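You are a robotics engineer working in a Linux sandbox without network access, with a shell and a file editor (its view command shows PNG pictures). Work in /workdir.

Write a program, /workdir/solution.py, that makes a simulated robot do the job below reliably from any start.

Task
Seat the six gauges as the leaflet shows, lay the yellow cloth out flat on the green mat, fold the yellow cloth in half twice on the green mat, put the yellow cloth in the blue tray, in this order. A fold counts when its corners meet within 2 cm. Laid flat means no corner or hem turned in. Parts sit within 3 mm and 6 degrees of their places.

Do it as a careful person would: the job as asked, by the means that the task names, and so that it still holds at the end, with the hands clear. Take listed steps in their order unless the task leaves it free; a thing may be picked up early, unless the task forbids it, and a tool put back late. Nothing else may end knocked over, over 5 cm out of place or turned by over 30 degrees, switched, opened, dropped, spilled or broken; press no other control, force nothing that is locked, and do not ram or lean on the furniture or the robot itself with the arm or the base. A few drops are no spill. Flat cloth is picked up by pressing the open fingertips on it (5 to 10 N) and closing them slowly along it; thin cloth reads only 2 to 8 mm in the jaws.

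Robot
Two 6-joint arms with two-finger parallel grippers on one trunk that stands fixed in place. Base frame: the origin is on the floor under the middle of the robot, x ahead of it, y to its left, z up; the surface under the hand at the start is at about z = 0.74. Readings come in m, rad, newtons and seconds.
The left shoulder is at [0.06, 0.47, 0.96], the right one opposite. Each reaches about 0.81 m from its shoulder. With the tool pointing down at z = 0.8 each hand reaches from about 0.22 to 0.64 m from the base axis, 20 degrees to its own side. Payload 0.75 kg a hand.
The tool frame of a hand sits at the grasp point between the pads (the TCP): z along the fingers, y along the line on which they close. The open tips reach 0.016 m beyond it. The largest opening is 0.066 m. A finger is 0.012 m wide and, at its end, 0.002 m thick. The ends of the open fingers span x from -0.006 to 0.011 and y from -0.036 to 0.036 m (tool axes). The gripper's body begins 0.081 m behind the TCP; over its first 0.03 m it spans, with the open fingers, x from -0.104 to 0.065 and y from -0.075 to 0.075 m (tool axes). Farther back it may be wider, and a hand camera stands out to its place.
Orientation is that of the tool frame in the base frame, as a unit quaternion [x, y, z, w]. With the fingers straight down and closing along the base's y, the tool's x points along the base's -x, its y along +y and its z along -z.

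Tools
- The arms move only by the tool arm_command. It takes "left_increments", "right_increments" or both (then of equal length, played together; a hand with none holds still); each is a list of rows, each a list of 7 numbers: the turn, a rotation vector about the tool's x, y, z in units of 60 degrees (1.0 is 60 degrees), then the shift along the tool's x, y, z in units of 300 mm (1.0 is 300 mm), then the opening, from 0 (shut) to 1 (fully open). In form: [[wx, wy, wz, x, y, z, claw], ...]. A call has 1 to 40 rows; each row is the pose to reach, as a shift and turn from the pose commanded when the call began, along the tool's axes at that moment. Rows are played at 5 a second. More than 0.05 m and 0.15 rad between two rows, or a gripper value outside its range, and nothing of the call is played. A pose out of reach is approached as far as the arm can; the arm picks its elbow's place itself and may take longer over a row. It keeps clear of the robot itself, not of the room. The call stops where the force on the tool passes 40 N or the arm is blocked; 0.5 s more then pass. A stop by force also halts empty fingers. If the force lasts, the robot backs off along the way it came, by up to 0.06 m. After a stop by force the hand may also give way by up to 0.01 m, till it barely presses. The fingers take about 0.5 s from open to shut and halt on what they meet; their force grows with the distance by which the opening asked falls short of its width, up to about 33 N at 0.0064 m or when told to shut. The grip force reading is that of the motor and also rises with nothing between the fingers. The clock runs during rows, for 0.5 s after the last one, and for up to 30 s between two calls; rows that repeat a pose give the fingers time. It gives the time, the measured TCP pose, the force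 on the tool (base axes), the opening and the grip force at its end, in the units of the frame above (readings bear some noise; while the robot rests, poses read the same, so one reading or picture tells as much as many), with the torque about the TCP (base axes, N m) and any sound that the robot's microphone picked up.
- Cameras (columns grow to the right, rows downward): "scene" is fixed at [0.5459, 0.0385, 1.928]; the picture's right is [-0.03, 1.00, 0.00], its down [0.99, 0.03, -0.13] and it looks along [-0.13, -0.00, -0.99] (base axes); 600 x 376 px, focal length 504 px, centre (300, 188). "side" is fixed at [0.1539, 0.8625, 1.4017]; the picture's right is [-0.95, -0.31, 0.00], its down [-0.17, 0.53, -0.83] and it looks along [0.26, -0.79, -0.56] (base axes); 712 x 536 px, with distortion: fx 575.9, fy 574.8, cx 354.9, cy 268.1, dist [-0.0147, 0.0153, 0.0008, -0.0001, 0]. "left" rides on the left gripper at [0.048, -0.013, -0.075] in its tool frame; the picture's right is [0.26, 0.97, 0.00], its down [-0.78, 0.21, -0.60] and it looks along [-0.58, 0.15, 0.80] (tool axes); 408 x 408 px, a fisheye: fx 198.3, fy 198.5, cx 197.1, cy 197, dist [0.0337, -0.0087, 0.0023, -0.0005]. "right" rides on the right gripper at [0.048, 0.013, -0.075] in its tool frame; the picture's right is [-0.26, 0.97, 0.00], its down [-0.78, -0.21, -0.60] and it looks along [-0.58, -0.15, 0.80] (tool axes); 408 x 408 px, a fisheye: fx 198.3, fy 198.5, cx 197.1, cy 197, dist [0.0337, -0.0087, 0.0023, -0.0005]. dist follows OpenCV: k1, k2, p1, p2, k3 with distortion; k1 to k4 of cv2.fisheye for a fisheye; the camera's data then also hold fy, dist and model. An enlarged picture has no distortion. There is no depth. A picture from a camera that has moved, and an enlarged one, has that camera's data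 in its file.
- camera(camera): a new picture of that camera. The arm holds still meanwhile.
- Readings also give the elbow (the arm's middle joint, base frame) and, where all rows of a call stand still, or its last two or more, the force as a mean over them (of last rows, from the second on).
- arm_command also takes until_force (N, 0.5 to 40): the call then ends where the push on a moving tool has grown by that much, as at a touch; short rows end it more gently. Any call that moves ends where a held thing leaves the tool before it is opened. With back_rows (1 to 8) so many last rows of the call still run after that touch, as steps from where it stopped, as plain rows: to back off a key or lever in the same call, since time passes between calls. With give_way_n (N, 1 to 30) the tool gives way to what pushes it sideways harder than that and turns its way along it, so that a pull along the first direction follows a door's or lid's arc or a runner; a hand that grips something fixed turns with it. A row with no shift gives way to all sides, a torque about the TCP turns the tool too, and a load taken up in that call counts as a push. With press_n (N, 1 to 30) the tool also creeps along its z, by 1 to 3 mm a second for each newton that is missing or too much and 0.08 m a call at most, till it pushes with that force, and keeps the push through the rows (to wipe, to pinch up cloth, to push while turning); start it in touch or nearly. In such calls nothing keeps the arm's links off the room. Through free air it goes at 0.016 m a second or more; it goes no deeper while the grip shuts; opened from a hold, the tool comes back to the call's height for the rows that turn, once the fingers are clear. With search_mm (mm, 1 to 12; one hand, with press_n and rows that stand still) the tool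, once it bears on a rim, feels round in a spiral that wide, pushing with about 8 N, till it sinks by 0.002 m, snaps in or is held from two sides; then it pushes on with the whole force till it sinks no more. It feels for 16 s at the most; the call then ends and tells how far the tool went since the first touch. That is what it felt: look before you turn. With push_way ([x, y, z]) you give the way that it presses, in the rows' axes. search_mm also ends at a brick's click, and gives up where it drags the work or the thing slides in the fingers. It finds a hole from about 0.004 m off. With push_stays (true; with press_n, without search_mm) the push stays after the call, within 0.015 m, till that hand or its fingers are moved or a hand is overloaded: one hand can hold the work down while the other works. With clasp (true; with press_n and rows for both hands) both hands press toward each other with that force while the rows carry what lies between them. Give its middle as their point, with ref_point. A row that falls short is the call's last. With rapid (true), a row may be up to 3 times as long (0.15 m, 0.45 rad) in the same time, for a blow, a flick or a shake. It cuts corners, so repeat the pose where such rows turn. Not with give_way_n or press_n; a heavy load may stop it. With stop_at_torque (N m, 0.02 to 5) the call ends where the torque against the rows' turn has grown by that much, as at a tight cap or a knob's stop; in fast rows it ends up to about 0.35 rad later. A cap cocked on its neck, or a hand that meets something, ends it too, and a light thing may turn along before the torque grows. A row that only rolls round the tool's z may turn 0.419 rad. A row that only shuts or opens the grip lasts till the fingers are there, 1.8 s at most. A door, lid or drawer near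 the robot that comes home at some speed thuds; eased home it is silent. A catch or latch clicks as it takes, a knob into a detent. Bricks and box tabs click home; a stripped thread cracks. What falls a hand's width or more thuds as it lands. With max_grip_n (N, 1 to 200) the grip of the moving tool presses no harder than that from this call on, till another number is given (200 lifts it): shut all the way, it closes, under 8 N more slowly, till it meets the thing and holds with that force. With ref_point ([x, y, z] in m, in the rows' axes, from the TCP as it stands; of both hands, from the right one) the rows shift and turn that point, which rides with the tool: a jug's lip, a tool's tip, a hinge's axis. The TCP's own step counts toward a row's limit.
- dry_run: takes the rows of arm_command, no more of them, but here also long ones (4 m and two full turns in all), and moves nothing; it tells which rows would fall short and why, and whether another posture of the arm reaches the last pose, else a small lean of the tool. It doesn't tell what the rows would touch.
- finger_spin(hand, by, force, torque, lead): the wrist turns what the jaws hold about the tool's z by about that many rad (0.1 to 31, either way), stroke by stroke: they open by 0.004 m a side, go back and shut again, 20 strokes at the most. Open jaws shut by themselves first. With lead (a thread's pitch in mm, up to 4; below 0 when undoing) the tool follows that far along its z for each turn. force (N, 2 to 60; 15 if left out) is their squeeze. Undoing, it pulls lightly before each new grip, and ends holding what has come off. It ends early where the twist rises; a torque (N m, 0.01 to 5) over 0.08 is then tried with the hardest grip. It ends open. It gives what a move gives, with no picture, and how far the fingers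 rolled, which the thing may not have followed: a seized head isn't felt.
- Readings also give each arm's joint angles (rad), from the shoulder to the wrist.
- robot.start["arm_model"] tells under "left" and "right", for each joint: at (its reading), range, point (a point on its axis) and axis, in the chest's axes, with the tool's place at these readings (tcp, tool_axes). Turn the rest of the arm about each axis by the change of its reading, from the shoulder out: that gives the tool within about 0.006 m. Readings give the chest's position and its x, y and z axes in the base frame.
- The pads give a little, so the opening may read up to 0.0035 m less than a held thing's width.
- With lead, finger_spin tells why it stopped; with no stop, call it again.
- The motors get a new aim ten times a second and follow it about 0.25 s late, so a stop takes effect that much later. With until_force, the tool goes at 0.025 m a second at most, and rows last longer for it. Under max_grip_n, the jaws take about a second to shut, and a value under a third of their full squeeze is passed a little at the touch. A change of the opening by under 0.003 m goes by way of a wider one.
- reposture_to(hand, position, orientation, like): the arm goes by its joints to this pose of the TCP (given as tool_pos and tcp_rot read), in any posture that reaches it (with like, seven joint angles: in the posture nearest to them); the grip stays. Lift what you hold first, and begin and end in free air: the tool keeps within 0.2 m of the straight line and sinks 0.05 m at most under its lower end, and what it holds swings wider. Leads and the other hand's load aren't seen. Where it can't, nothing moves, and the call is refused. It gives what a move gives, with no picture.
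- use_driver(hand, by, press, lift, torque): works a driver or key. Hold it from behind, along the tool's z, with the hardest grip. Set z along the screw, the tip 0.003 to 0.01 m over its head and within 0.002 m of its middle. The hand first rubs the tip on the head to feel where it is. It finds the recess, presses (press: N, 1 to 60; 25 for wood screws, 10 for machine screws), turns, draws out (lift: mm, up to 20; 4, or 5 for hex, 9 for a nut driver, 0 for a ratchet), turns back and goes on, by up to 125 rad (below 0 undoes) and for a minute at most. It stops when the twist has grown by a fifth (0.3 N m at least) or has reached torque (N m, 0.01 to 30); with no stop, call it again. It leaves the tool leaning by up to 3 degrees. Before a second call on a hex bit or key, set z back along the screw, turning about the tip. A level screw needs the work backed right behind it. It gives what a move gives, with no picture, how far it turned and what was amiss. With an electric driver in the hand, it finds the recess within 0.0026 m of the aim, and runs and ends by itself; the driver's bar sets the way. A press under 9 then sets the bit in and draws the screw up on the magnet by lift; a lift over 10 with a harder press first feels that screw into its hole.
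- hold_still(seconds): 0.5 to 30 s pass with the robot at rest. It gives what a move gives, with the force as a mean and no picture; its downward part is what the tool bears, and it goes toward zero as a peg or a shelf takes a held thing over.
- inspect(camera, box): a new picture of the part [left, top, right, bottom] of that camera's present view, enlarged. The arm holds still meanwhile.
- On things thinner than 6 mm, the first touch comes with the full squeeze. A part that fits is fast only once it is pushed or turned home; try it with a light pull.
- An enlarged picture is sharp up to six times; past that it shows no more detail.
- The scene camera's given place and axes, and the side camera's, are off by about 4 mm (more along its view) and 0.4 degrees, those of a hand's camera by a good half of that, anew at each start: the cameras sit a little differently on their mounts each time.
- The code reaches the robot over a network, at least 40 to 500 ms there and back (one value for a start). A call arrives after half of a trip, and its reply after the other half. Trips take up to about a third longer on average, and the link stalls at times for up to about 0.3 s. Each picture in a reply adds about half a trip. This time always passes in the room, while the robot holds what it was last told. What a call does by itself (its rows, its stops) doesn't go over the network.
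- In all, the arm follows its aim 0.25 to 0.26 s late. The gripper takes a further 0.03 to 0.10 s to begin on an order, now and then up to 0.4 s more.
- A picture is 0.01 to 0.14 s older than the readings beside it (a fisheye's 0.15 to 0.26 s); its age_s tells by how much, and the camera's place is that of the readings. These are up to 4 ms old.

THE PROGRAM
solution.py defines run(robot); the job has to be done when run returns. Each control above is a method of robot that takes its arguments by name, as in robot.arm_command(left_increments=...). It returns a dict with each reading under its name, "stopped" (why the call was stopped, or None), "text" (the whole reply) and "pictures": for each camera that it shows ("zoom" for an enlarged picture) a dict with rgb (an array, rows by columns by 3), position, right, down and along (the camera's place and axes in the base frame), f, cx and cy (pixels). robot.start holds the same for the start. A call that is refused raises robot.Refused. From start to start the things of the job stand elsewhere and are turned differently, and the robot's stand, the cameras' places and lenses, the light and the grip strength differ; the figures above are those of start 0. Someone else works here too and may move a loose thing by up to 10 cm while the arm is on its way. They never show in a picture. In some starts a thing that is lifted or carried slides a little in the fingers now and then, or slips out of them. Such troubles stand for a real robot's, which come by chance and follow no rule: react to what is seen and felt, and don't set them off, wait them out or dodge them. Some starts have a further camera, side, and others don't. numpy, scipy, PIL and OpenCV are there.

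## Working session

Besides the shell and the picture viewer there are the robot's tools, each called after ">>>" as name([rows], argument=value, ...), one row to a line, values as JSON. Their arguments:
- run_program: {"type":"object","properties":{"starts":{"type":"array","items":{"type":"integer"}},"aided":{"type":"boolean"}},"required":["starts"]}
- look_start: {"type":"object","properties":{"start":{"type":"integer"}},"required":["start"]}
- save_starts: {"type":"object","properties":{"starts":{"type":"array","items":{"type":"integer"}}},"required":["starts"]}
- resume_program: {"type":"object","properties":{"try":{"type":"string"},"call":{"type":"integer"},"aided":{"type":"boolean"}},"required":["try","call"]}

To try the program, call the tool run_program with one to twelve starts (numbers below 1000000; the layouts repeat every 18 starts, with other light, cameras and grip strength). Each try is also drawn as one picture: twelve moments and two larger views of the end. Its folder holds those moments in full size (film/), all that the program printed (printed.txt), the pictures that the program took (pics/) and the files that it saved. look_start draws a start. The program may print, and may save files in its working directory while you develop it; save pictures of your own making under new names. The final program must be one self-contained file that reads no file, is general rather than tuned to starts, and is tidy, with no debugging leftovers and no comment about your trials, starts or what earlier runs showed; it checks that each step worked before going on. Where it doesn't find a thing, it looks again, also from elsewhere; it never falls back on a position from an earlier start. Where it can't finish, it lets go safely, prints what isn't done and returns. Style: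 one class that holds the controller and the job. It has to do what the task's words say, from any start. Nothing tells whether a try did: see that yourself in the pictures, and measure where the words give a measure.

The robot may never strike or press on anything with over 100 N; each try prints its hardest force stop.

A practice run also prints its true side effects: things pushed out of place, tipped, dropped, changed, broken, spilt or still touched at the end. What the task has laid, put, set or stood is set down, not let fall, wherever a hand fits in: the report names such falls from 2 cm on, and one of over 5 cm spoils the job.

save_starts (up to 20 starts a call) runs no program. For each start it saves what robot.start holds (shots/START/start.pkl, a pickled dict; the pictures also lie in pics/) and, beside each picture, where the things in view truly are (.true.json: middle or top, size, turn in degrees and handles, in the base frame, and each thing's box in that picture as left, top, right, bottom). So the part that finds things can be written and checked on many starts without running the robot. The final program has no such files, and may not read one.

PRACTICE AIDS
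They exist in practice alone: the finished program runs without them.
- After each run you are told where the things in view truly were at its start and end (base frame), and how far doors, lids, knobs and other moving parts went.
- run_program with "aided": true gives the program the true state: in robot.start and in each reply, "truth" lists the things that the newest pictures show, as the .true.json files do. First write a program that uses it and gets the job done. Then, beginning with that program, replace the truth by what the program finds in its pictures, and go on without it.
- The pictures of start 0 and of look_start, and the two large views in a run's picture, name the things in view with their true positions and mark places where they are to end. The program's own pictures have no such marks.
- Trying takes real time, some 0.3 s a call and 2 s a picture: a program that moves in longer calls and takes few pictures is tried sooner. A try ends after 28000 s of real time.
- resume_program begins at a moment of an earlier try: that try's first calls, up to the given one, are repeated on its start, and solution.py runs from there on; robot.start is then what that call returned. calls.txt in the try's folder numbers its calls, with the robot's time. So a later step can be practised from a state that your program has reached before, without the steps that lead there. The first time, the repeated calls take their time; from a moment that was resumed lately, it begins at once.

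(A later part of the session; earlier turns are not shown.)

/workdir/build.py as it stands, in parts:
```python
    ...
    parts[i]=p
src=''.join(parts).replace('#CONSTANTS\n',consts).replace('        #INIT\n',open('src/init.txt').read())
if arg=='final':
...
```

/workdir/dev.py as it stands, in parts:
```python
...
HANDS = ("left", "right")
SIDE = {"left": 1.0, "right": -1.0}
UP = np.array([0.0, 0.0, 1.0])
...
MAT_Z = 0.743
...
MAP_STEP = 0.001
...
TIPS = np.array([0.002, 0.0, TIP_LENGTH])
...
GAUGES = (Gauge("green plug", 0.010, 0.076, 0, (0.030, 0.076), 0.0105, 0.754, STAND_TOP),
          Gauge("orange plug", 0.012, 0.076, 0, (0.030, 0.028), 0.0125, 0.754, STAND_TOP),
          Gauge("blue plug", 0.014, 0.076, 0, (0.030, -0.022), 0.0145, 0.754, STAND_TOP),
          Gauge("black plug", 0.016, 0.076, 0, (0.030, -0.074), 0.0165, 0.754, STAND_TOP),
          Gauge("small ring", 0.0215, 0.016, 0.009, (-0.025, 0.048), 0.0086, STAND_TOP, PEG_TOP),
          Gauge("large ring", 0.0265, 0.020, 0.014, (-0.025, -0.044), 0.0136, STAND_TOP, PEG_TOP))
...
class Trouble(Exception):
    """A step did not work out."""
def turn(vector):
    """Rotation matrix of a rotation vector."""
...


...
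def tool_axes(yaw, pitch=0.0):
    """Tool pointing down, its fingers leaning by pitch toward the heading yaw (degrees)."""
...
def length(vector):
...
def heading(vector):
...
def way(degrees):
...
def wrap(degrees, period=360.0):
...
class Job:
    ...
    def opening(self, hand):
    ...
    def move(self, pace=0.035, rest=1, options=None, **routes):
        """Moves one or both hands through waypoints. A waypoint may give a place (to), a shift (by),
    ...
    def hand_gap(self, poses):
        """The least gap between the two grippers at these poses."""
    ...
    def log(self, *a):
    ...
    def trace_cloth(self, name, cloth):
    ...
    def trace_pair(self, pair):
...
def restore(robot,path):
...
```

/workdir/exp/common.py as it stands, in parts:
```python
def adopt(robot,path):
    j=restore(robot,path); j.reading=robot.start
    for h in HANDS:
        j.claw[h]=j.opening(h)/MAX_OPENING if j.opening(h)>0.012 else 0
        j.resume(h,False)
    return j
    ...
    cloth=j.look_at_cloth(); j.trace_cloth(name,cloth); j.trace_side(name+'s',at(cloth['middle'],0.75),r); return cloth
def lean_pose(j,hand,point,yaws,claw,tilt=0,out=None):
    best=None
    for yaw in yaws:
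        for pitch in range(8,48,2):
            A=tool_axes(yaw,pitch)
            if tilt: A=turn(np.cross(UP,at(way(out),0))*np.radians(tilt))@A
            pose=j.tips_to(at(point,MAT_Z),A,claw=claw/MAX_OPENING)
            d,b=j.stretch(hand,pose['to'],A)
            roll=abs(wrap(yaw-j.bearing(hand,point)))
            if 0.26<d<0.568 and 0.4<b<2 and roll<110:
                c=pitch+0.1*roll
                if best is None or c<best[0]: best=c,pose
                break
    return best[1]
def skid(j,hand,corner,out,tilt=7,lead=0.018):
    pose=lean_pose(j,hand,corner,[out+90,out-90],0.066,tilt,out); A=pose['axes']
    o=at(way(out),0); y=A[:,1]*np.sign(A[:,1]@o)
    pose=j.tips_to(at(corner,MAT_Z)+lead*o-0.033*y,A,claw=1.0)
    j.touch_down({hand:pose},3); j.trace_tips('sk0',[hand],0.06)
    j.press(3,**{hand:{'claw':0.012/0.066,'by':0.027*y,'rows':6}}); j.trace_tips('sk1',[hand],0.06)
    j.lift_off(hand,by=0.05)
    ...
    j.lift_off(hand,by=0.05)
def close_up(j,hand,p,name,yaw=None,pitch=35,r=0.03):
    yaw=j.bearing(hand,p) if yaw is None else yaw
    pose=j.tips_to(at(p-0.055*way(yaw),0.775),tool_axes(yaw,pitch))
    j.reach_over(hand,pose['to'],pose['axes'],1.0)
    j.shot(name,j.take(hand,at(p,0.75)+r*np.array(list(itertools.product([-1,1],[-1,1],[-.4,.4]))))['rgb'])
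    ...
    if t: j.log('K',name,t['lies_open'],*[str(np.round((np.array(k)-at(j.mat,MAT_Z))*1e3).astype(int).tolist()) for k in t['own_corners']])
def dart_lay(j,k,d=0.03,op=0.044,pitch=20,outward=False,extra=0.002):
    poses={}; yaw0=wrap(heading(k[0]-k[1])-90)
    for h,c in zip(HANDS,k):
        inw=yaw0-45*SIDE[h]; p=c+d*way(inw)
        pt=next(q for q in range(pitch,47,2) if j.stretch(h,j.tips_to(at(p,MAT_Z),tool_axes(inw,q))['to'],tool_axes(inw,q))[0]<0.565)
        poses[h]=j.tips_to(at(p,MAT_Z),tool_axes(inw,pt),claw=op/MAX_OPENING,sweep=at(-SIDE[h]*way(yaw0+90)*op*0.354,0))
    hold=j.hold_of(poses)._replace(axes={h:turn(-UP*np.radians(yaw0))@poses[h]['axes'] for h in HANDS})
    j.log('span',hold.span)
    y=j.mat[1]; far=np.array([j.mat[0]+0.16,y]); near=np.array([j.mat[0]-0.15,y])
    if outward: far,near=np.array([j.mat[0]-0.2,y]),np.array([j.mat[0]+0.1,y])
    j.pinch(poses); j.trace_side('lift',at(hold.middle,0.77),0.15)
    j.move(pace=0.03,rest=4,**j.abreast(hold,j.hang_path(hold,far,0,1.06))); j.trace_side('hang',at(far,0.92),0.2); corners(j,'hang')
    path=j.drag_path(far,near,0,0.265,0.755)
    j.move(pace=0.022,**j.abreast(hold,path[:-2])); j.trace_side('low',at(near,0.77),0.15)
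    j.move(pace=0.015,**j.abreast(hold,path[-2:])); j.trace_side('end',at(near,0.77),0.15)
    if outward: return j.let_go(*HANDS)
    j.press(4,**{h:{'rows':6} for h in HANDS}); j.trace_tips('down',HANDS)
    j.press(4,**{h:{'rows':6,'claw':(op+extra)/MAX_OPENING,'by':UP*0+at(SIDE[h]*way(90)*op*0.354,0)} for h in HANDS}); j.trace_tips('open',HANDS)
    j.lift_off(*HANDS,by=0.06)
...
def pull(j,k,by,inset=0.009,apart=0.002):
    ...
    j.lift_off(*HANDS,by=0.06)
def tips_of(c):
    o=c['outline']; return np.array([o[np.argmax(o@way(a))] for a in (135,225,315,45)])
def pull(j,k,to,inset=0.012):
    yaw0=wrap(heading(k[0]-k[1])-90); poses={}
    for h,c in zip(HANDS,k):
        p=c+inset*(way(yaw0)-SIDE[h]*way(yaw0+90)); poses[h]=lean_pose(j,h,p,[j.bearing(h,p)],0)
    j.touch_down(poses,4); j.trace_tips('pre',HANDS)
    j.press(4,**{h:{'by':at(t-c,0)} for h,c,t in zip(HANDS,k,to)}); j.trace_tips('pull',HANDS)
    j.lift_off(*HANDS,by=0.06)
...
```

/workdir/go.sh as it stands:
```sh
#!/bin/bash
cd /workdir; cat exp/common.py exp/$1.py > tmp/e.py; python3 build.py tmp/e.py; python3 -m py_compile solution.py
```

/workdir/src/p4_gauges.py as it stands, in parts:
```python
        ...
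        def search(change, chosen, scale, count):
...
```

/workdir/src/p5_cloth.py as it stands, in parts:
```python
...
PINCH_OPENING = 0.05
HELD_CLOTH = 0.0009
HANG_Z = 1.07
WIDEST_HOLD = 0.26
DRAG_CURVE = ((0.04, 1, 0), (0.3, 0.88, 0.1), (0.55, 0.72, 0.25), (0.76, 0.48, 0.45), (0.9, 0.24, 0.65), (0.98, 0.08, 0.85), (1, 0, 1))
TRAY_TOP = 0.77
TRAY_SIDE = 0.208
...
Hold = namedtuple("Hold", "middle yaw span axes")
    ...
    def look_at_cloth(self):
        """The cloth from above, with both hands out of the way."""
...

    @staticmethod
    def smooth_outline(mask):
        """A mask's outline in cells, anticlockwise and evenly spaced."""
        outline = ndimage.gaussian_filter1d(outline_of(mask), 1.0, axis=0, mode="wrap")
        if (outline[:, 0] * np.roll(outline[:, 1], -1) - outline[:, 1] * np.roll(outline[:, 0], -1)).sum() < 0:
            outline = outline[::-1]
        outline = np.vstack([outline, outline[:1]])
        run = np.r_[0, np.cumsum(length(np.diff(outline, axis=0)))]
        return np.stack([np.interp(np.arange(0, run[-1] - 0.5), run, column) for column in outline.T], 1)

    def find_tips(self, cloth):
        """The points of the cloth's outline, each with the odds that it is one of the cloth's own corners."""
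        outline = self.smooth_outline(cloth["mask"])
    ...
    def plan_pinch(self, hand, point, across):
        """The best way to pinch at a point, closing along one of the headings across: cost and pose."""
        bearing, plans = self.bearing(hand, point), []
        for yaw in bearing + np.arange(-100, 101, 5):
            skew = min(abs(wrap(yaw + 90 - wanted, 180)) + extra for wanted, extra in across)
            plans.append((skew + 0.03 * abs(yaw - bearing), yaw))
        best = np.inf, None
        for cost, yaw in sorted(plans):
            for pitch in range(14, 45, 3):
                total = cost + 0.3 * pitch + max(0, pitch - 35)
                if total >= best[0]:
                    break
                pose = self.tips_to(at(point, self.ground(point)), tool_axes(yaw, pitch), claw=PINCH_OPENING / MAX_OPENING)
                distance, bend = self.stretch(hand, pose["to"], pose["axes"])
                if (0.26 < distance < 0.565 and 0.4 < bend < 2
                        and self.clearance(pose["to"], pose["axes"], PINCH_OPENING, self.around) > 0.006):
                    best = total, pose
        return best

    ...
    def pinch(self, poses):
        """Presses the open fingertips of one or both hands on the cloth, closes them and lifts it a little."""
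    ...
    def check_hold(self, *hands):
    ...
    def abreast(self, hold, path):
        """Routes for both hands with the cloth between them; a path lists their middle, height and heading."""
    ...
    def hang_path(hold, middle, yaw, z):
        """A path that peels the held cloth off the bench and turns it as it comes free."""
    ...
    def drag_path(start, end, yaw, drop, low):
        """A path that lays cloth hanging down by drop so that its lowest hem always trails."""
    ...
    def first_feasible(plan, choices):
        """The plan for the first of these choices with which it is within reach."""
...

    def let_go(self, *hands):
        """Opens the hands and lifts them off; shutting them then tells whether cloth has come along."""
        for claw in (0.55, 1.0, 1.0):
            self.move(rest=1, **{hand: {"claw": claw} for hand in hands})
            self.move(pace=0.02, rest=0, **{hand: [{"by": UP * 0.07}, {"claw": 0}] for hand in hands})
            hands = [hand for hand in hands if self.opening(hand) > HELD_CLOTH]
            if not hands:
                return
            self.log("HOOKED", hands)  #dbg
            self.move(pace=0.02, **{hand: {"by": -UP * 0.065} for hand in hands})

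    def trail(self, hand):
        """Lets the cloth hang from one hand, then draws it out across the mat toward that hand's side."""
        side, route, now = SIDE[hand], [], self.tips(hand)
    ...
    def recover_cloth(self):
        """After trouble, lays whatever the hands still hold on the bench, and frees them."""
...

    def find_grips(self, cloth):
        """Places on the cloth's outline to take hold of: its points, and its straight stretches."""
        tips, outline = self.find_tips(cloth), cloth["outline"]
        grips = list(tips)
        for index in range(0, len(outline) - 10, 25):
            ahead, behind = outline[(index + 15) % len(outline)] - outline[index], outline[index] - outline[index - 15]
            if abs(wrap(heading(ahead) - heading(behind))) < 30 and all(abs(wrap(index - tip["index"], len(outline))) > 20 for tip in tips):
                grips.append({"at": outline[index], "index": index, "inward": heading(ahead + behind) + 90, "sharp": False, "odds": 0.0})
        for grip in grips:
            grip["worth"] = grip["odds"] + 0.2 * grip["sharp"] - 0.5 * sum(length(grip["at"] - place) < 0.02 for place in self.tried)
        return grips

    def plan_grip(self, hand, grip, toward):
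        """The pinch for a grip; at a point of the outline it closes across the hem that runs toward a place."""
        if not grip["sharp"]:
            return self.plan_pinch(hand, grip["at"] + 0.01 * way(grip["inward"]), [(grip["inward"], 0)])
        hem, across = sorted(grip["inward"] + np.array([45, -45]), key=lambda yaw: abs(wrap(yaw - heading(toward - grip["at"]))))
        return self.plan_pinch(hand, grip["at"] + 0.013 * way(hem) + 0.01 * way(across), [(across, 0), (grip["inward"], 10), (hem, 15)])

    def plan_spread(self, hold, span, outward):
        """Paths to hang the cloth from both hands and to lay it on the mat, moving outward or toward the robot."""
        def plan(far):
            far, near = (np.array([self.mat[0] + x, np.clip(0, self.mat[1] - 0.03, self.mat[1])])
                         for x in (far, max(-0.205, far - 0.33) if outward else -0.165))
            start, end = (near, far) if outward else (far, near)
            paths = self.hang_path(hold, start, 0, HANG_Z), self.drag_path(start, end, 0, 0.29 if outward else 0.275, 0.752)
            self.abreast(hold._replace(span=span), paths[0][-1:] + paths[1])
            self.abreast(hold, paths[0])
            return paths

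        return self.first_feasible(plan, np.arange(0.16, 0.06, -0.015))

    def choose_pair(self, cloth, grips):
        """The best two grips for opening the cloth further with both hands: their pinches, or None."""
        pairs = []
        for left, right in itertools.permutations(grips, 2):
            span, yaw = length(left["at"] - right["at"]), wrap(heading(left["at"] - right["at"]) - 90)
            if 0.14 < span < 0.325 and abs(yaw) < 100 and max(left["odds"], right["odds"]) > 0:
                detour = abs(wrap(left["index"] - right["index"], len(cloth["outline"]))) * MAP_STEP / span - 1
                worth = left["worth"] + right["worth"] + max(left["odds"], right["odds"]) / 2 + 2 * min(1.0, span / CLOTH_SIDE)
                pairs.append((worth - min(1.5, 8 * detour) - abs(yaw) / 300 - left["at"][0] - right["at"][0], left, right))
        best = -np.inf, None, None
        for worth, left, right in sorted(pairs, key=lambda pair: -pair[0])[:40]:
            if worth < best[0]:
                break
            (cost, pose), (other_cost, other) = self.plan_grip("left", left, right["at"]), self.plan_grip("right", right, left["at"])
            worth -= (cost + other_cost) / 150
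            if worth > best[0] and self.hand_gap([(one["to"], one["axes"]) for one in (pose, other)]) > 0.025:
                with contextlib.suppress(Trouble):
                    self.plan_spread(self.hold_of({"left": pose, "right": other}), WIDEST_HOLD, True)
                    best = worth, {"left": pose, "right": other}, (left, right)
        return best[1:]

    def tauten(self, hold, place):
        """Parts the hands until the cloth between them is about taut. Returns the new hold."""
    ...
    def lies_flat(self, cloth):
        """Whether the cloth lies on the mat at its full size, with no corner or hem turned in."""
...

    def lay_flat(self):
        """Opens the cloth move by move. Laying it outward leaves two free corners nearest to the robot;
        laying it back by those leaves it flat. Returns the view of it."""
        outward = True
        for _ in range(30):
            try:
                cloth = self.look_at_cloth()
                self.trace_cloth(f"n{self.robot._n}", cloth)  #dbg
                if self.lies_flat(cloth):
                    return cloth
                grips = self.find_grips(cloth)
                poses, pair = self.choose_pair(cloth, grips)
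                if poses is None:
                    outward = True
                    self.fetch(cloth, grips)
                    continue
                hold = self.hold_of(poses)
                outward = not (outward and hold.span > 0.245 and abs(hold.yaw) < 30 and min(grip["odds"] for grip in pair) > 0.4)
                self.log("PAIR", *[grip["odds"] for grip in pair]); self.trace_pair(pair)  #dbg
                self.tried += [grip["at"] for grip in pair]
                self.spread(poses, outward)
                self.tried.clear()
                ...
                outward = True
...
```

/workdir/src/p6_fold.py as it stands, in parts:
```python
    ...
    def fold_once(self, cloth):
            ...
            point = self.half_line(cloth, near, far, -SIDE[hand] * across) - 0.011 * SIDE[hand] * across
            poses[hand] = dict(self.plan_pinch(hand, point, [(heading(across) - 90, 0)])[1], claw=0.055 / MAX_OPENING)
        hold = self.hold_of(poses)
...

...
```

View /workdir/tmp/sheet.png

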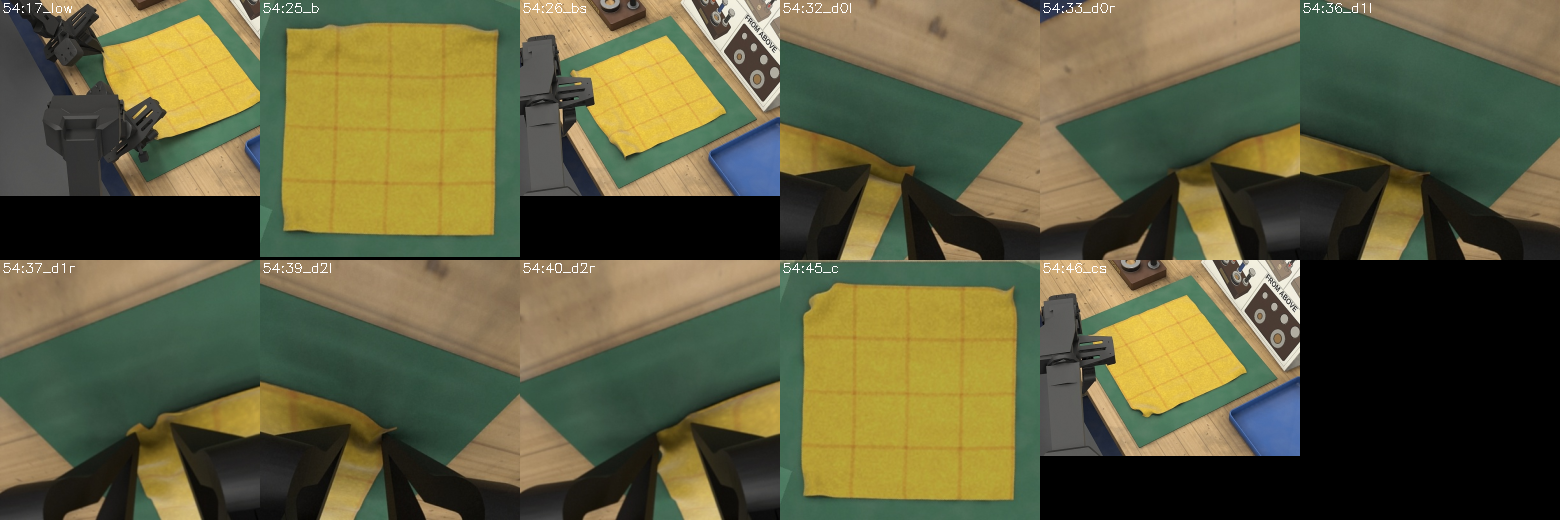

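```bash
cd /workdir && python3 - <<'EOF'
import re
s=open('src/p5_cloth.py').read()
def rep(name,new):
    global s
    m=re.search(r'(    @staticmethod\n)?    def '+name+r'\(.*?(?=\n    def |\n    @staticmethod|\n    # -----|\Z)',s,re.S)
    s=s[:m.start()]+new.strip('\n')+'\n'+s[m.end():] if new else s[:m.start()]+s[m.end()+1:]
rep('hold_of','''
    @staticmethod
    def hold_of(poses, splay=14, tilt=0):
        """How two hands will hold the cloth after these pinches: wrists splayed apart, fingers tilted outward."""
        left, right = (poses[hand]["to"] + poses[hand].get("sweep", 0.0) + poses[hand]["axes"] @ TIPS for hand in HANDS)
        yaw = wrap(heading(left - right) - 90)
        rolls = {hand: np.clip(wrap(heading(poses[hand]["axes"][:, 1]) - 90 - yaw + 45 * SIDE[hand]), -85, 85) - 45 * SIDE[hand]
                 for hand in HANDS}
        axes = {hand: turn([0, -np.radians(tilt), 0]) @ turn([-np.radians(splay) * SIDE[hand], 0, 0]) @ tool_axes(rolls[hand])
                for hand in HANDS}
        return Hold((left + right)[:2] / 2, yaw, length((left - right)[:2]) - 0.002, axes)
''')
rep('let_go','''
    def let_go(self, *hands):
        """Opens the hands and draws them off; shutting them then tells whether cloth has come along."""
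        for claw in (0.5, 1.0, 1.0):
            axes = {hand: self.goal[hand][1] for hand in hands}
            self.move(rest=2, **{hand: {"claw": claw, "by": axes[hand][:, 1] * axes[hand][2, 1] * claw * 0.045, "rows": 3} for hand in hands})
            self.move(pace=0.014, rest=0, **{hand: [{"by": -0.017 * axes[hand][:, 2]}, {"by": UP * 0.055}, {"claw": 0}] for hand in hands})
            hands = [hand for hand in hands if self.opening(hand) > HELD_CLOTH]
            if not hands:
                return
            self.log("HOOKED", hands)  #dbg
            self.move(pace=0.02, **{hand: {"by": -UP * 0.06} for hand in hands})
''')
rep('find_grips','''
    def find_grips(self, cloth):
        """Places to take hold of. The fingers close along the cloth's outline, and keep far enough
        from its points to leave no kink in a corner."""
        outline, grips = cloth["outline"], []
        spots = [(tip, side * 38) for tip in cloth["tips"] for side in (1, -1)]
        spots += [({"at": outline[index], "index": index, "sharp": False, "odds": 0.0}, 0) for index in range(0, len(outline) - 10, 25)
                  if all(abs(wrap(index - tip["index"], len(outline))) > 50 for tip in cloth["tips"])]
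        for spot, slide in spots:
            behind, middle, ahead = outline[(spot["index"] + slide + np.array([-25, 0, 25])) % len(outline)]
            along = heading(ahead - behind)
            point = middle + 0.012 * way(along + 90)
            fingers = (point + np.outer([-0.5, 0.5], PINCH_OPENING * way(along)) - cloth["origin"]) / MAP_STEP
            off = 2 - ndimage.map_coordinates(cloth["mask"].astype(float), fingers.T, order=0).sum()
            kinks = sum(tip["odds"] for tip in cloth["tips"] if length(tip["at"] - point) < 0.03)
            tried = sum(length(point - place) < 0.02 for place in self.tried)
            grips.append(dict(spot, point=point, along=along, worth=spot["odds"] + 0.2 * spot["sharp"] - 0.3 * off - kinks - 0.5 * tried))
        return grips
''')
rep('plan_grip','''
    def plan_grip(self, hand, grip):
        return self.plan_pinch(hand, grip["point"], grip["along"])
''')
rep('plan_spread','''
    def lane(self, x):
        """A point on the line along which the cloth is laid, this far beyond the mat's middle."""
        return np.array([self.mat[0] + x, np.clip(0, self.mat[1] - 0.03, self.mat[1])])

    def plan_spread(self, hold, span):
        """Paths to hang the cloth from both hands and to lay it on the mat, moving outward."""
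        def plan(far):
            start = self.lane(max(-0.2, far - 0.31))
            paths = self.hang_path(hold, start, 0, HANG_Z), self.drag_path(start, self.lane(far), 0, 0.265, 0.752)
            self.abreast(hold._replace(span=span), paths[0][-1:] + paths[1])
            self.abreast(hold, paths[0])
            return paths

        return self.first_feasible(plan, np.arange(0.14, 0.05, -0.015))
''')
rep('choose_pair','''
    def choose_pair(self, cloth, grips):
        """The best two grips for opening the cloth further with both hands: their pinches, or None."""
        pairs = []
        for left, right in itertools.permutations(grips, 2):
            span, yaw = length(left["point"] - right["point"]), wrap(heading(left["point"] - right["point"]) - 90)
            if 0.13 < span < 0.31 and abs(yaw) < 100 and max(left["odds"], right["odds"]) > 0:
                detour = abs(wrap(left["index"] - right["index"], len(cloth["outline"]))) * MAP_STEP / (length(left["at"] - right["at"]) + 1e-3) - 1
                worth = left["worth"] + right["worth"] + max(left["odds"], right["odds"]) / 2 + 2 * min(1.0, span / WIDEST_HOLD)
                pairs.append((worth - min(1.5, 8 * detour) - abs(yaw) / 300 - left["at"][0] - right["at"][0], left, right))
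        best = -np.inf, None, None
        for worth, left, right in sorted(pairs, key=lambda pair: -pair[0])[:60]:
            if worth < best[0]:
                break
            (cost, pose), (other_cost, other) = self.plan_grip("left", left), self.plan_grip("right", right)
            worth -= (cost + other_cost) / 150
            if worth > best[0] and self.hand_gap([(one["to"], one["axes"]) for one in (pose, other)]) > 0.025:
                with contextlib.suppress(Trouble):
                    self.plan_spread(self.hold_of({"left": pose, "right": other}), WIDEST_HOLD)
                    best = worth, {"left": pose, "right": other}, (left, right)
        return best[1:]
''')
rep('spread','''
    def spread(self, poses):
        """Hangs the cloth from two pinches and lays it outward, which leaves its free hem nearest to the robot."""
        hold = self.hold_of(poses)
        hang, lay = self.plan_spread(hold, max(hold.span, WIDEST_HOLD))
        self.log("SPREAD span", hold.span, "yaw", hold.yaw, "to", lay[-1][0][0] - self.mat[0])  #dbg
        self.pinch(poses)
        self.move(pace=0.03, rest=4, **self.abreast(hold, hang))
        self.check_hold(*HANDS)
        hold = self.tauten(hold, hang[-1])
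        self.check_hold(*HANDS)
        self.move(pace=0.022, **self.abreast(hold, lay))
        self.let_go(*HANDS)

    def free_hem(self, cloth):
        """The left and right corner of a whole, straight hem that faces the robot, or None."""
        outline, hems = cloth["outline"], []
        for left, right in itertools.permutations([tip for tip in cloth["tips"] if tip["odds"] > 0.25], 2):
            span, yaw = length(left["at"] - right["at"]), wrap(heading(left["at"] - right["at"]) - 90)
            run = (right["index"] - left["index"]) % len(outline) * MAP_STEP
            skew = max(abs(wrap(left["inward"] - yaw + 45)), abs(wrap(right["inward"] - yaw - 45)))
            if 0.27 < span < 0.315 and run < 0.32 and abs(yaw) < 45 and skew < 25:
                hems.append((left["odds"] + right["odds"], left["at"], right["at"]))
        self.log("HEMS", *[(round(h[0], 2), round(length(h[1] - h[2]), 3)) for h in hems])  #dbg
        return max(hems, key=lambda hem: hem[0])[1:] if hems else None

    def plan_draw_in(self, corners):
        """Pinches at both corners of a hem, and routes to hang the cloth from them and to lay it toward the robot.
        The hem stays a little slack and the fingers point along the trailing cloth, or it would be creased."""
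        yaw = wrap(heading(corners[0] - corners[1]) - 90)
        poses = {hand: self.plan_pinch(hand, corner + 0.01 * way(yaw) - 0.013 * SIDE[hand] * way(yaw + 90), yaw)[1]
                 for hand, corner in zip(HANDS, corners)}
        if not all(poses.values()):
            raise Trouble("the cloth's corners are out of reach")
        hold = self.hold_of(poses, tilt=40)._replace(span=WIDEST_HOLD)

        def plan(far):
            start, end = self.lane(far), self.lane(max(-0.155, far - 0.3))
            lay = [(start + gone * (end - start), MAT_Z + height, 0) for gone, height in DRAW_IN_CURVE]
            return poses, self.abreast(hold, self.hang_path(hold, start, 0, HANG_Z)), self.abreast(hold, lay)

        return self.first_feasible(plan, np.arange(0.17, 0.08, -0.015))

    def draw_in(self, poses, hang, lay):
        self.log("DRAW IN")  #dbg
        self.pinch(poses)
        self.move(pace=0.03, rest=4, **hang)
        self.check_hold(*HANDS)
        self.move(pace=0.02, **lay)
        self.let_go(*HANDS)
''')
rep('fetch','''
    def fetch(self, grips):
        """Draws the cloth out across the mat with one hand."""
        plans = [(*self.plan_grip(hand, grip), hand, grip) for grip in grips for hand in HANDS
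                 if abs(grip["point"][1] - 0.47 * SIDE[hand]) < 0.65]
        plans = [plan for plan in plans if plan[1]]
        if not plans:
            raise Trouble("the yellow cloth is out of reach")
        _, pose, hand, grip = min(plans, key=lambda plan: plan[0] / 150 - plan[3]["worth"])
        self.log("FETCH", hand, grip["odds"])  #dbg
        self.tried.append(grip["point"])
        self.pinch({hand: pose})
        self.trail(hand)
''')
rep('lay_flat','''
    def open_further(self, cloth):
        """One move that opens the cloth: by a free hem if there is one, else by two grips, else by one."""
        corners = self.free_hem(cloth)
        if corners and self.draws % 3 < 2:
            self.draws += 1
            self.draw_in(*self.plan_draw_in(corners))
            return
        self.draws += -self.draws % 3
        grips = self.find_grips(cloth)
        poses, pair = self.choose_pair(cloth, grips)
        if poses:
            self.log("PAIR", *[grip["odds"] for grip in pair]); self.trace_pair(pair)  #dbg
            self.tried += [grip["point"] for grip in pair]
            self.spread(poses)
        else:
            self.fetch(grips)
        self.tried.clear()

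    def lay_flat(self):
        """Opens the cloth move by move until it lies flat. Returns the view of it."""
        for _ in range(self.most_moves):
            try:
                cloth = self.look_at_cloth()
                self.trace_cloth(f"n{self.robot._n}", cloth)  #dbg
                if self.lies_flat(cloth):
                    return cloth
                self.open_further(dict(cloth, tips=self.find_tips(cloth)))
            except Trouble as trouble:
                print("Trying again:", trouble)
                self.log("TROUBLE", trouble)  #dbg
                self.recover_cloth()
        raise Trouble("the cloth could not be laid flat")
''')
s=s.replace('''        """The best way to pinch at a point, closing along one of the headings across: cost and pose."""''','''        """The best way to pinch at a point, closing along about the heading across: cost and pose."""''')
s=s.replace('''            skew = min(abs(wrap(yaw + 90 - wanted, 180)) + extra for wanted, extra in across)
            plans.append((skew + 0.03 * abs(yaw - bearing), yaw))''','''            plans.append((abs(wrap(yaw + 90 - across, 180)) + 0.03 * abs(yaw - bearing), yaw))''')
s=s.replace('TRAY_TOP = 0.77','DRAW_IN_CURVE = ((0.04, 0.275), (0.3, 0.238), (0.55, 0.177), (0.75, 0.104), (0.9, 0.05), (1, 0.03), (1.005, 0.019), (1.01, 0.008))\nTRAY_TOP = 0.77')
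s=s.replace('WIDEST_HOLD = 0.26','WIDEST_HOLD = 0.262')
open('src/p5_cloth.py','w').write(s)
f=open('src/p6_fold.py').read().replace('[(heading(across) - 90, 0)]','heading(across) - 90'); open('src/p6_fold.py','w').write(f)
open('src/init.txt','a').write('        self.draws = 0\n        self.most_moves = 14\n')
c=open('exp/common.py').read(); c=c[:c.index('def lean_pose')]+c[c.index('def lean_pose'):c.index('def skid')]+c[c.index('def close_up'):c.index('def dart_lay')]+c[c.index('def tips_of'):c.index('def pull(j,k,to')]+c[c.index('def dab'):]
open('exp/common_old.py','w').write(open('exp/common.py').read()); open('exp/common.py','w').write(c.replace("j=restore(robot,path);","j=restore(robot,path); j.__dict__.setdefault('draws',0); j.__dict__.setdefault('most_moves',14);"))
EOF
cat exp/e24.py; cat cl.py; grep -n "def seat_gauges" -A48 src/p4_gauges.py
```

```text
def run(robot):
    j=Job(Spy(robot)); j.log('go'); j.survey(); j.calibrate()
    try: j.seat_gauges()
    except Trouble as e: j.log('GAUGES FAILED',e); j.look_at_gauges()
    j.log('GAUGES DONE',len(j.seated)); j.save_state('seated')
    cloth=j.lay_flat(); j.log('IS FLAT'); j.save_state('flat')
    j.fold_once(cloth)
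    j.trace_cloth('half',j.look_at_cloth())
"""cl.py RUN [cols] [w]: sheet of the cloth views of a run, one row a start"""
import sys,glob,pickle,numpy as np,cv2
from PIL import Image
w=int(sys.argv[2]) if len(sys.argv)>2 else 150
rows=[]
for d in sorted(glob.glob(f'/workdir/runs/{sys.argv[1]}*')):
    r=[]
    for f in sorted(glob.glob(d+'/d_*_cloth.pkl')):
        D=pickle.load(open(f,'rb')); c=D['cloth']; im=c['image'].copy()
        if D['truth']:
            for k in D['truth']['own_corners']: cv2.circle(im,tuple(((np.array(k[:2])-c['origin'])[::-1]*1000).astype(int).tolist()),9,(255,0,255),2)
        T=np.full((440,440,3),60,np.uint8); im=im[:440,:440]; T[:im.shape[0],:im.shape[1]]=im
        T=cv2.resize(T,(w,w),interpolation=cv2.INTER_AREA); cv2.putText(T,d.split('start')[1]+':'+f.split('_')[-2].lstrip('0'),(2,w-4),0,0.4,(255,255,255),1); r.append(T)
    if r: rows.append(r)
n=int(sys.argv[3]) if len(sys.argv)>3 else max(map(len,rows))
rows=[r[i:i+n] for r in rows for i in range(0,len(r),n)]
Image.fromarray(np.vstack([np.hstack(r+[np.zeros((w,w,3),np.uint8)]*(n-len(r))) for r in rows])).save('/workdir/tmp/sheet.png')
431:    def seat_gauges(self):
432-        """Seats the plugs and then the rings, as the leaflet shows, and checks them from above."""
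433-        self.look_at_gauges(self.tiles)
434-        self.park("right")
435-        for _ in range(8):
436-            try:
437-                for gauge in GAUGES:
438-                    if gauge not in self.seated:
439-                        self.save_state(f"g{self.robot._n}")  #dbg
440-                        self.seat_gauge(gauge)
441-            except Trouble as trouble:
442-                print("Trying again:", trouble)
443-                self.log("TROUBLE", trouble)  #dbg
444-                self.free_hand()
445-            self.look_at_gauges()
446-            if len(self.seated) == len(GAUGES):
447-                return
448-        raise Trouble("not all gauges could be seated")
449-
```

```bash
cd /workdir && ./go.sh e24
```

```text
(no output)
```

>>> run_program(starts=[55,56,57,59], aided=true)

```text
start 55: the program crashed; ended at 748 s after 376 calls; force stops 0; side effects: none; picture: runs/065_start55/film.png
truly, at the start (base frame, m): green plug gauge middle [0.341, 0.231, 0.778], turned -74.0 degrees; orange plug gauge middle [0.33, 0.326, 0.778], turned -102.0 degrees; blue plug gauge middle [0.43, 0.564, 0.778], turned 67.0 degrees; black plug gauge middle [0.47, 0.445, 0.778], turned -1.0 degrees; small ring gauge middle [0.372, 0.417, 0.748], turned -155.0 degrees; large ring gauge middle [0.526, 0.507, 0.75], turned 5.0 degrees; yellow cloth middle [0.414, -0.378, 0.759], its own corners [[0.354, -0.329, 0.765], [0.393, -0.428, 0.742], [0.354, -0.422, 0.741], [0.449, -0.274, 0.741]], 19% lying open; green mat top [0.511, 0.02, 0.743], turned 90.0 degrees; cloth tray top [0.636, -0.315, 0.744], turned -90.0 degrees; gauge stand middle [0.586, 0.355, 0.762], turned -90.0 degrees; blue tray middle [0.636, -0.315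, 0.755], turned -90.0 degrees
truly, at the end (base frame, m): green plug gauge middle [0.614, 0.43, 0.792], turned 6.0 degrees; orange plug gauge middle [0.615, 0.382, 0.792], turned -141.0 degrees; blue plug gauge middle [0.616, 0.331, 0.792], turned 80.0 degrees; black plug gauge middle [0.617, 0.279, 0.792], turned -47.0 degrees; small ring gauge middle [0.56, 0.4, 0.778], turned -152.0 degrees; large ring gauge middle [0.561, 0.308, 0.78], turned -27.0 degrees; yellow cloth middle [0.485, -0.007, 0.746], its own corners [[0.346, -0.146, 0.745], [0.622, -0.151, 0.755], [0.631, 0.137, 0.744], [0.359, 0.136, 0.756]], 93% lying open; green mat top [0.511, 0.02, 0.743], turned 90.0 degrees; cloth tray top [0.636, -0.315, 0.744], turned -90.0 degrees; gauge stand middle [0.585, 0.353, 0.762], turned -89.0 degrees; blue tray middle [0.636, -0.315, 0.755], turned -90.0 degrees
Traceback (most recent call last):
  File "solution.py", line 1865, in run
    cloth=j.lay_flat(); j.log('IS FLAT'); j.save_state('flat')
  File "solution.py", line 1658, in lay_flat
    raise Trouble("the cloth could not be laid flat")
<run_path>.Trouble: the cloth could not be laid flat

start 56: the program crashed; ended at 773 s after 412 calls; force stops 2, the hardest at 40 N; side effects: none; picture: runs/065_start56/film.png
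truly, at the start (base frame, m): green plug gauge middle [0.304, 0.08, 0.778], turned -22.0 degrees; orange plug gauge middle [0.355, 0.314, 0.778], turned -51.0 degrees; blue plug gauge middle [0.424, 0.256, 0.778], turned -6.0 degrees; black plug gauge middle [0.32, 0.217, 0.778], turned -40.0 degrees; small ring gauge middle [0.415, 0.347, 0.748], turned -18.0 degrees; large ring gauge middle [0.379, 0.111, 0.75], turned 79.0 degrees; yellow cloth middle [0.389, -0.525, 0.76], its own corners [[0.323, -0.467, 0.767], [0.364, -0.608, 0.742], [0.347, -0.574, 0.783], [0.394, -0.398, 0.741]], 23% lying open; green mat top [0.461, -0.13, 0.743], turned 90.0 degrees; cloth tray top [0.586, -0.465, 0.744], turned -90.0 degrees; gauge stand middle [0.536, 0.205, 0.762], turned -90.0 degrees; blue tray middle [0.586, -0.465, 0.755], turned -90.0 degrees
truly, at the end (base frame, m): green plug gauge middle [0.569, 0.28, 0.792], turned 16.0 degrees; orange plug gauge middle [0.569, 0.232, 0.792], turned 2.0 degrees; blue plug gauge middle [0.569, 0.182, 0.792], turned 15.0 degrees; black plug gauge middle [0.57, 0.13, 0.792], turned 1.0 degrees; small ring gauge middle [0.514, 0.251, 0.778], turned -23.0 degrees; large ring gauge middle [0.515, 0.16, 0.78], turned 103.0 degrees; yellow cloth middle [0.482, -0.135, 0.748], its own corners [[0.548, 0.022, 0.752], [0.367, -0.041, 0.744], [0.376, -0.29, 0.755], [0.519, -0.218, 0.746]], 67% lying open; green mat top [0.461, -0.13, 0.743], turned 90.0 degrees; cloth tray top [0.586, -0.465, 0.744], turned -90.0 degrees; gauge stand middle [0.539, 0.204, 0.762], turned -90.0 degrees; blue tray middle [0.586, -0.465, 0.755], turned -90.0 degrees; leaflet middle [0.791, -0.072, 0.873], turned -85.0 degrees; knurled spindle nut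 middle [0.506, 0.44, 0.749], turned -90.0 degrees
Trying again: stopped in row 2 (left hand): the force on the tool passed its limit at 40 N (the readings are from after the stop); the commanded pose is now the measured one
Trying again: stopped in row 2 (left hand): the force on the tool passed its limit at 40 N (the readings are from after the stop); the commanded pose is now the measured one
Traceback (most recent call last):
  File "solution.py", line 1865, in run
    cloth=j.lay_flat(); j.log('IS FLAT'); j.save_state('flat')
  File "solution.py", line 1658, in lay_flat
    raise Trouble("the cloth could not be laid flat")
<run_path>.Trouble: the cloth could not be laid flat

start 57: the program crashed; ended at 727 s after 388 calls; force stops 1, the hardest at 40 N; side effects: none; picture: runs/065_start57/film.png
truly, at the start (base frame, m): green plug gauge middle [0.359, 0.158, 0.778], turned 139.0 degrees; orange plug gauge middle [0.404, 0.239, 0.778], turned 56.0 degrees; blue plug gauge middle [0.359, 0.373, 0.778], turned 77.0 degrees; black plug gauge middle [0.493, 0.293, 0.778], turned -75.0 degrees; small ring gauge middle [0.341, 0.297, 0.748], turned 77.0 degrees; large ring gauge middle [0.483, 0.192, 0.75], turned -92.0 degrees; yellow cloth middle [0.414, -0.431, 0.757], its own corners [[0.323, -0.428, 0.741], [0.391, -0.515, 0.742], [0.428, -0.516, 0.77], [0.453, -0.298, 0.742]], 28% lying open; green mat top [0.511, -0.08, 0.743], turned 90.0 degrees; cloth tray top [0.636, -0.415, 0.744], turned -90.0 degrees; gauge stand middle [0.586, 0.255, 0.762], turned -90.0 degrees
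truly, at the end (base frame, m): green plug gauge middle [0.618, 0.33, 0.792], turned -148.0 degrees; orange plug gauge middle [0.618, 0.282, 0.792], turned 114.0 degrees; blue plug gauge middle [0.618, 0.232, 0.792], turned 153.0 degrees; black plug gauge middle [0.619, 0.18, 0.792], turned -9.0 degrees; small ring gauge middle [0.563, 0.302, 0.778], turned 92.0 degrees; large ring gauge middle [0.563, 0.21, 0.78], turned -82.0 degrees; yellow cloth middle [0.457, -0.078, 0.746], its own corners [[0.593, -0.229, 0.75], [0.328, -0.216, 0.745], [0.318, 0.061, 0.755], [0.584, 0.058, 0.749]], 91% lying open; green mat top [0.511, -0.08, 0.743], turned 90.0 degrees; cloth tray top [0.636, -0.415, 0.744], turned -90.0 degrees; gauge stand middle [0.588, 0.254, 0.762], turned -90.0 degrees; blue tray middle [0.636, -0.415, 0.755], turned -90.0 degrees
Trying again: stopped in row 2 (left hand): the held thing left the tool; the commanded pose is now the measured one
Trying again: the left hand does not hold the cloth
Traceback (most recent call last):
  File "solution.py", line 1865, in run
    cloth=j.lay_flat(); j.log('IS FLAT'); j.save_state('flat')
  File "solution.py", line 1658, in lay_flat
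    raise Trouble("the cloth could not be laid flat")
<run_path>.Trouble: the cloth could not be laid flat

start 59: the program crashed; ended at 725 s after 388 calls; force stops 0; side effects: none; picture: runs/065_start59/film.png
truly, at the start (base frame, m): green plug gauge middle [0.396, 0.424, 0.778], turned -175.0 degrees; orange plug gauge middle [0.29, 0.345, 0.778], turned 66.0 degrees; blue plug gauge middle [0.466, 0.57, 0.778], turned 43.0 degrees; black plug gauge middle [0.312, 0.459, 0.778], turned 74.0 degrees; small ring gauge middle [0.324, 0.541, 0.748], turned 170.0 degrees; large ring gauge middle [0.391, 0.348, 0.75], turned -123.0 degrees; yellow cloth middle [0.32, -0.278, 0.762], its own corners [[0.28, -0.208, 0.763], [0.29, -0.348, 0.742], [0.268, -0.312, 0.785], [0.363, -0.171, 0.741]], 21% lying open; green mat top [0.461, 0.07, 0.743], turned 90.0 degrees; cloth tray top [0.586, -0.265, 0.744], turned -90.0 degrees; gauge stand middle [0.536, 0.405, 0.762], turned -90.0 degrees; blue tray middle [0.586, -0.265, 0.755], turned -90.0 degrees; knurled spindle nut middle [0.506, 0.64, 0.749], turned -90.0 degrees
truly, at the end (base frame, m): green plug gauge middle [0.566, 0.481, 0.792], turned -166.0 degrees; orange plug gauge middle [0.567, 0.433, 0.792], turned -172.0 degrees; blue plug gauge middle [0.567, 0.383, 0.792], turned 19.0 degrees; black plug gauge middle [0.568, 0.331, 0.792], turned -176.0 degrees; small ring gauge middle [0.512, 0.452, 0.778], turned 124.0 degrees; large ring gauge middle [0.512, 0.36, 0.78], turned -117.0 degrees; yellow cloth middle [0.442, 0.038, 0.747], its own corners [[0.32, -0.107, 0.744], [0.555, -0.105, 0.746], [0.591, 0.183, 0.747], [0.318, 0.181, 0.744]], 90% lying open; green mat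 top [0.461, 0.07, 0.743], turned 90.0 degrees; cloth tray top [0.586, -0.265, 0.744], turned -90.0 degrees; gauge stand middle [0.537, 0.405, 0.762], turned -89.0 degrees; blue tray middle [0.586, -0.265, 0.755], turned -90.0 degrees
Trying again: stopped in row 8 (left hand): the held thing left the tool; the commanded pose is now the measured one
Trying again: stopped in row 2 (right hand): the held thing left the tool; the commanded pose is now the measured one
Traceback (most recent call last):
  File "solution.py", line 1865, in run
    cloth=j.lay_flat(); j.log('IS FLAT'); j.save_state('flat')
  File "solution.py", line 1658, in lay_flat
    raise Trouble("the cloth could not be laid flat")
<run_path>.Trouble: the cloth could not be laid flat
```

```bash
cd /workdir; cat > cs.sh <<'EOF'
#!/bin/bash
# cs.sh RUN : one line a cloth move
for d in /workdir/runs/$1*; do echo "== ${d##*/}"; grep -h "PINCH\|TAUT\|SPREAD\|DRAW\|FETCH\|TRUE\|TROUBLE\|corner dist\|FLAT\|HOOKED\|GAUGES" $d/log.txt | tr -s ' ' | sed -e 's/^\[\(c[0-9]*\) [^]]*\] TRUE/TRUE \1/' -e 's/^\[[^]]*\] //' -e 's/SPREAD span \(0...\).*/S\1/' -e 's/ 0\.[78][0-9]* gaps.*//' -e 's/ [0-9.]*N//g' -e 's/true corner dist/d/' -e 's/PINCH/P/' -e 's/mm//g' -e 's/TAUT.*/T/' -e 's/FLAT? 0\.[0-8].*//' -e 's/FLAT? \(0\....\)[0-9]*/F\1/' -e 's/\.[0-9]\?\([] ]\)/\1/g' | tr '\n' '|' | sed -e 's/|TRUE/\n/g' -e 's/||*/|/g' | cut -c1-130; echo; done
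EOF
chmod +x cs.sh; ./cs.sh 065; python3 cl.py 065 130 12
```

```text
== 065_start55
GAUGES DONE 6
 c140 0.19|FETCH right 0.8833|P 4.3
 c154 0.22|d 13 6|S0.14|P 2 3.6|T
 c174 0.26|d 7 5|S0.18|P 3 3.3
 c196 0.2|d 9 6|S0.22|P 5 5.9
 c214 0.37|d 8 65|S0.15|P 2 4.6|T
 c232 0.55|d 5 5|S0.22|P 2 2.3
 c251 0.76|DRAW IN|P 2 6.3
 c267 0.92|F0.913 [262 304 300 278] [ 0 4 7 13]|DRAW IN|P 2 2.3
 c283 0.81|d 6 6|S0.25|P 2 2.6
 c300 0.77|DRAW IN|P 2 2.3
 c316 0.92|F0.911 [292 286 289 278] [3 7 8 4]|DRAW IN|P 2 2.3
 c332 0.89|d 16 6|S0.26|P 2 2.3
 c348 0.76|d 5 8|S0.27|P 2 2.3
 c364 0.77|DRAW IN|P 2 2.6|

== 065_start56
GAUGES DONE 6
 c164 0.23|FETCH right 0.4432|P 3.2
 c178 0.25|FETCH right 0.4631|P 3.0
 c192 0.23|d 5 31|S0.16|P 2 3.0|TROUBLE stopped in row 2 (left hand): the force on the tool passed its limit at 40 (the readings a
 c218 0.23|d 50 45|S0.17|P 2 7.3|T
 c237 0.2|d 25 40|S0.18|P 2 7.3
 c259 0.26|FETCH right 0.7425|P 2.2
 c273 0.34|d 14 12|S0.20|P 4 7.3|T
 c291 0.31|d 5 10|S0.24|P 2 7.3
 c307 0.2|d 25 4|S0.22|P 2 4.7
 c325 0.3|d 3 28|S0.22|P 2 4.0|T
 c343 0.4|d 38 44|S0.16|P 2 3.2|TROUBLE stopped in row 2 (left hand): the force on the tool passed its limit at 40 (the readings a
 c364 0.33|d 80 40|S0.21|P 2 2.5
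 c383 0.39|d 104 2|S0.26|P 3 3.2
 c398 0.53|d 5 30|S0.23|P 2 2.2|

== 065_start57
GAUGES DONE 6
 c158 0.28|FETCH right 0.8152|P 7.4
 c172 0.28|d 70 25|S0.20|P 10 2.9|T
 c189 0.55|d 5 86|S0.15|P 9 1.9|TROUBLE stopped in row 2 (left hand): the held thing left the tool; the coanded pose is now the me
 c211 0.28|d 6 86|S0.20|P 10 2.4
 c232 0.49|DRAW IN|P 2 2.4
 c248 0.82|d 11 3|S0.25|P 0 2.6|TROUBLE the left hand does not hold the cloth
 c262 0.79|d 7 6|S0.23|P 2 2.4
 c280 0.65|DRAW IN|P 3 2.4
 c296 0.86|DRAW IN|P 3 2.6
 c312 0.84|d 5 6|S0.26|P 2 2.6
 c328 0.82|DRAW IN|P 2 2.4
 c344 0.9|DRAW IN|P 2 2.4
 c360 0.9|d 10 8|S0.27|P 2 2.2
 c376 0.77|DRAW IN|P 2 11.0|

== 065_start59
TROUBLE held stopped in row 8 (left hand): the held thing left the tool; the coanded pose is now the measured one|TROUBLE stopped 
 c145 0.21|FETCH right 0.6382|P 5.1
 c159 0.18|d 26 59|S0.14|P 5 4.1|T
 c184 0.48|d 33 6|S0.16|P 3 10.2|TROUBLE stopped in row 2 (right hand): the held thing left the tool; the coanded pose is now the 
 c208 0.28|d 17 21|S0.22|P 3 1.7
 c226 0.46|d 3 114|S0.16|P 2 3.1|T
 c244 0.47|d 46 7|S0.20|P 3 5.8
 c264 0.66|DRAW IN|P 1 8.8
 c280 0.85|DRAW IN|P 2 2.7
 c296 0.79|d 5 4|S0.25|P 2 2.4
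 c312 0.87|DRAW IN|P 2 2.0
 c328 0.92|F0.903 [289 270 287 296] [9 9 2 7]|DRAW IN|P 2 2.7
 c344 0.87|d 4 4|S0.26|P 2 2.0
 c360 0.87|DRAW IN|P 2 2.0
 c376 0.88|DRAW IN|P 2 8.5|
```

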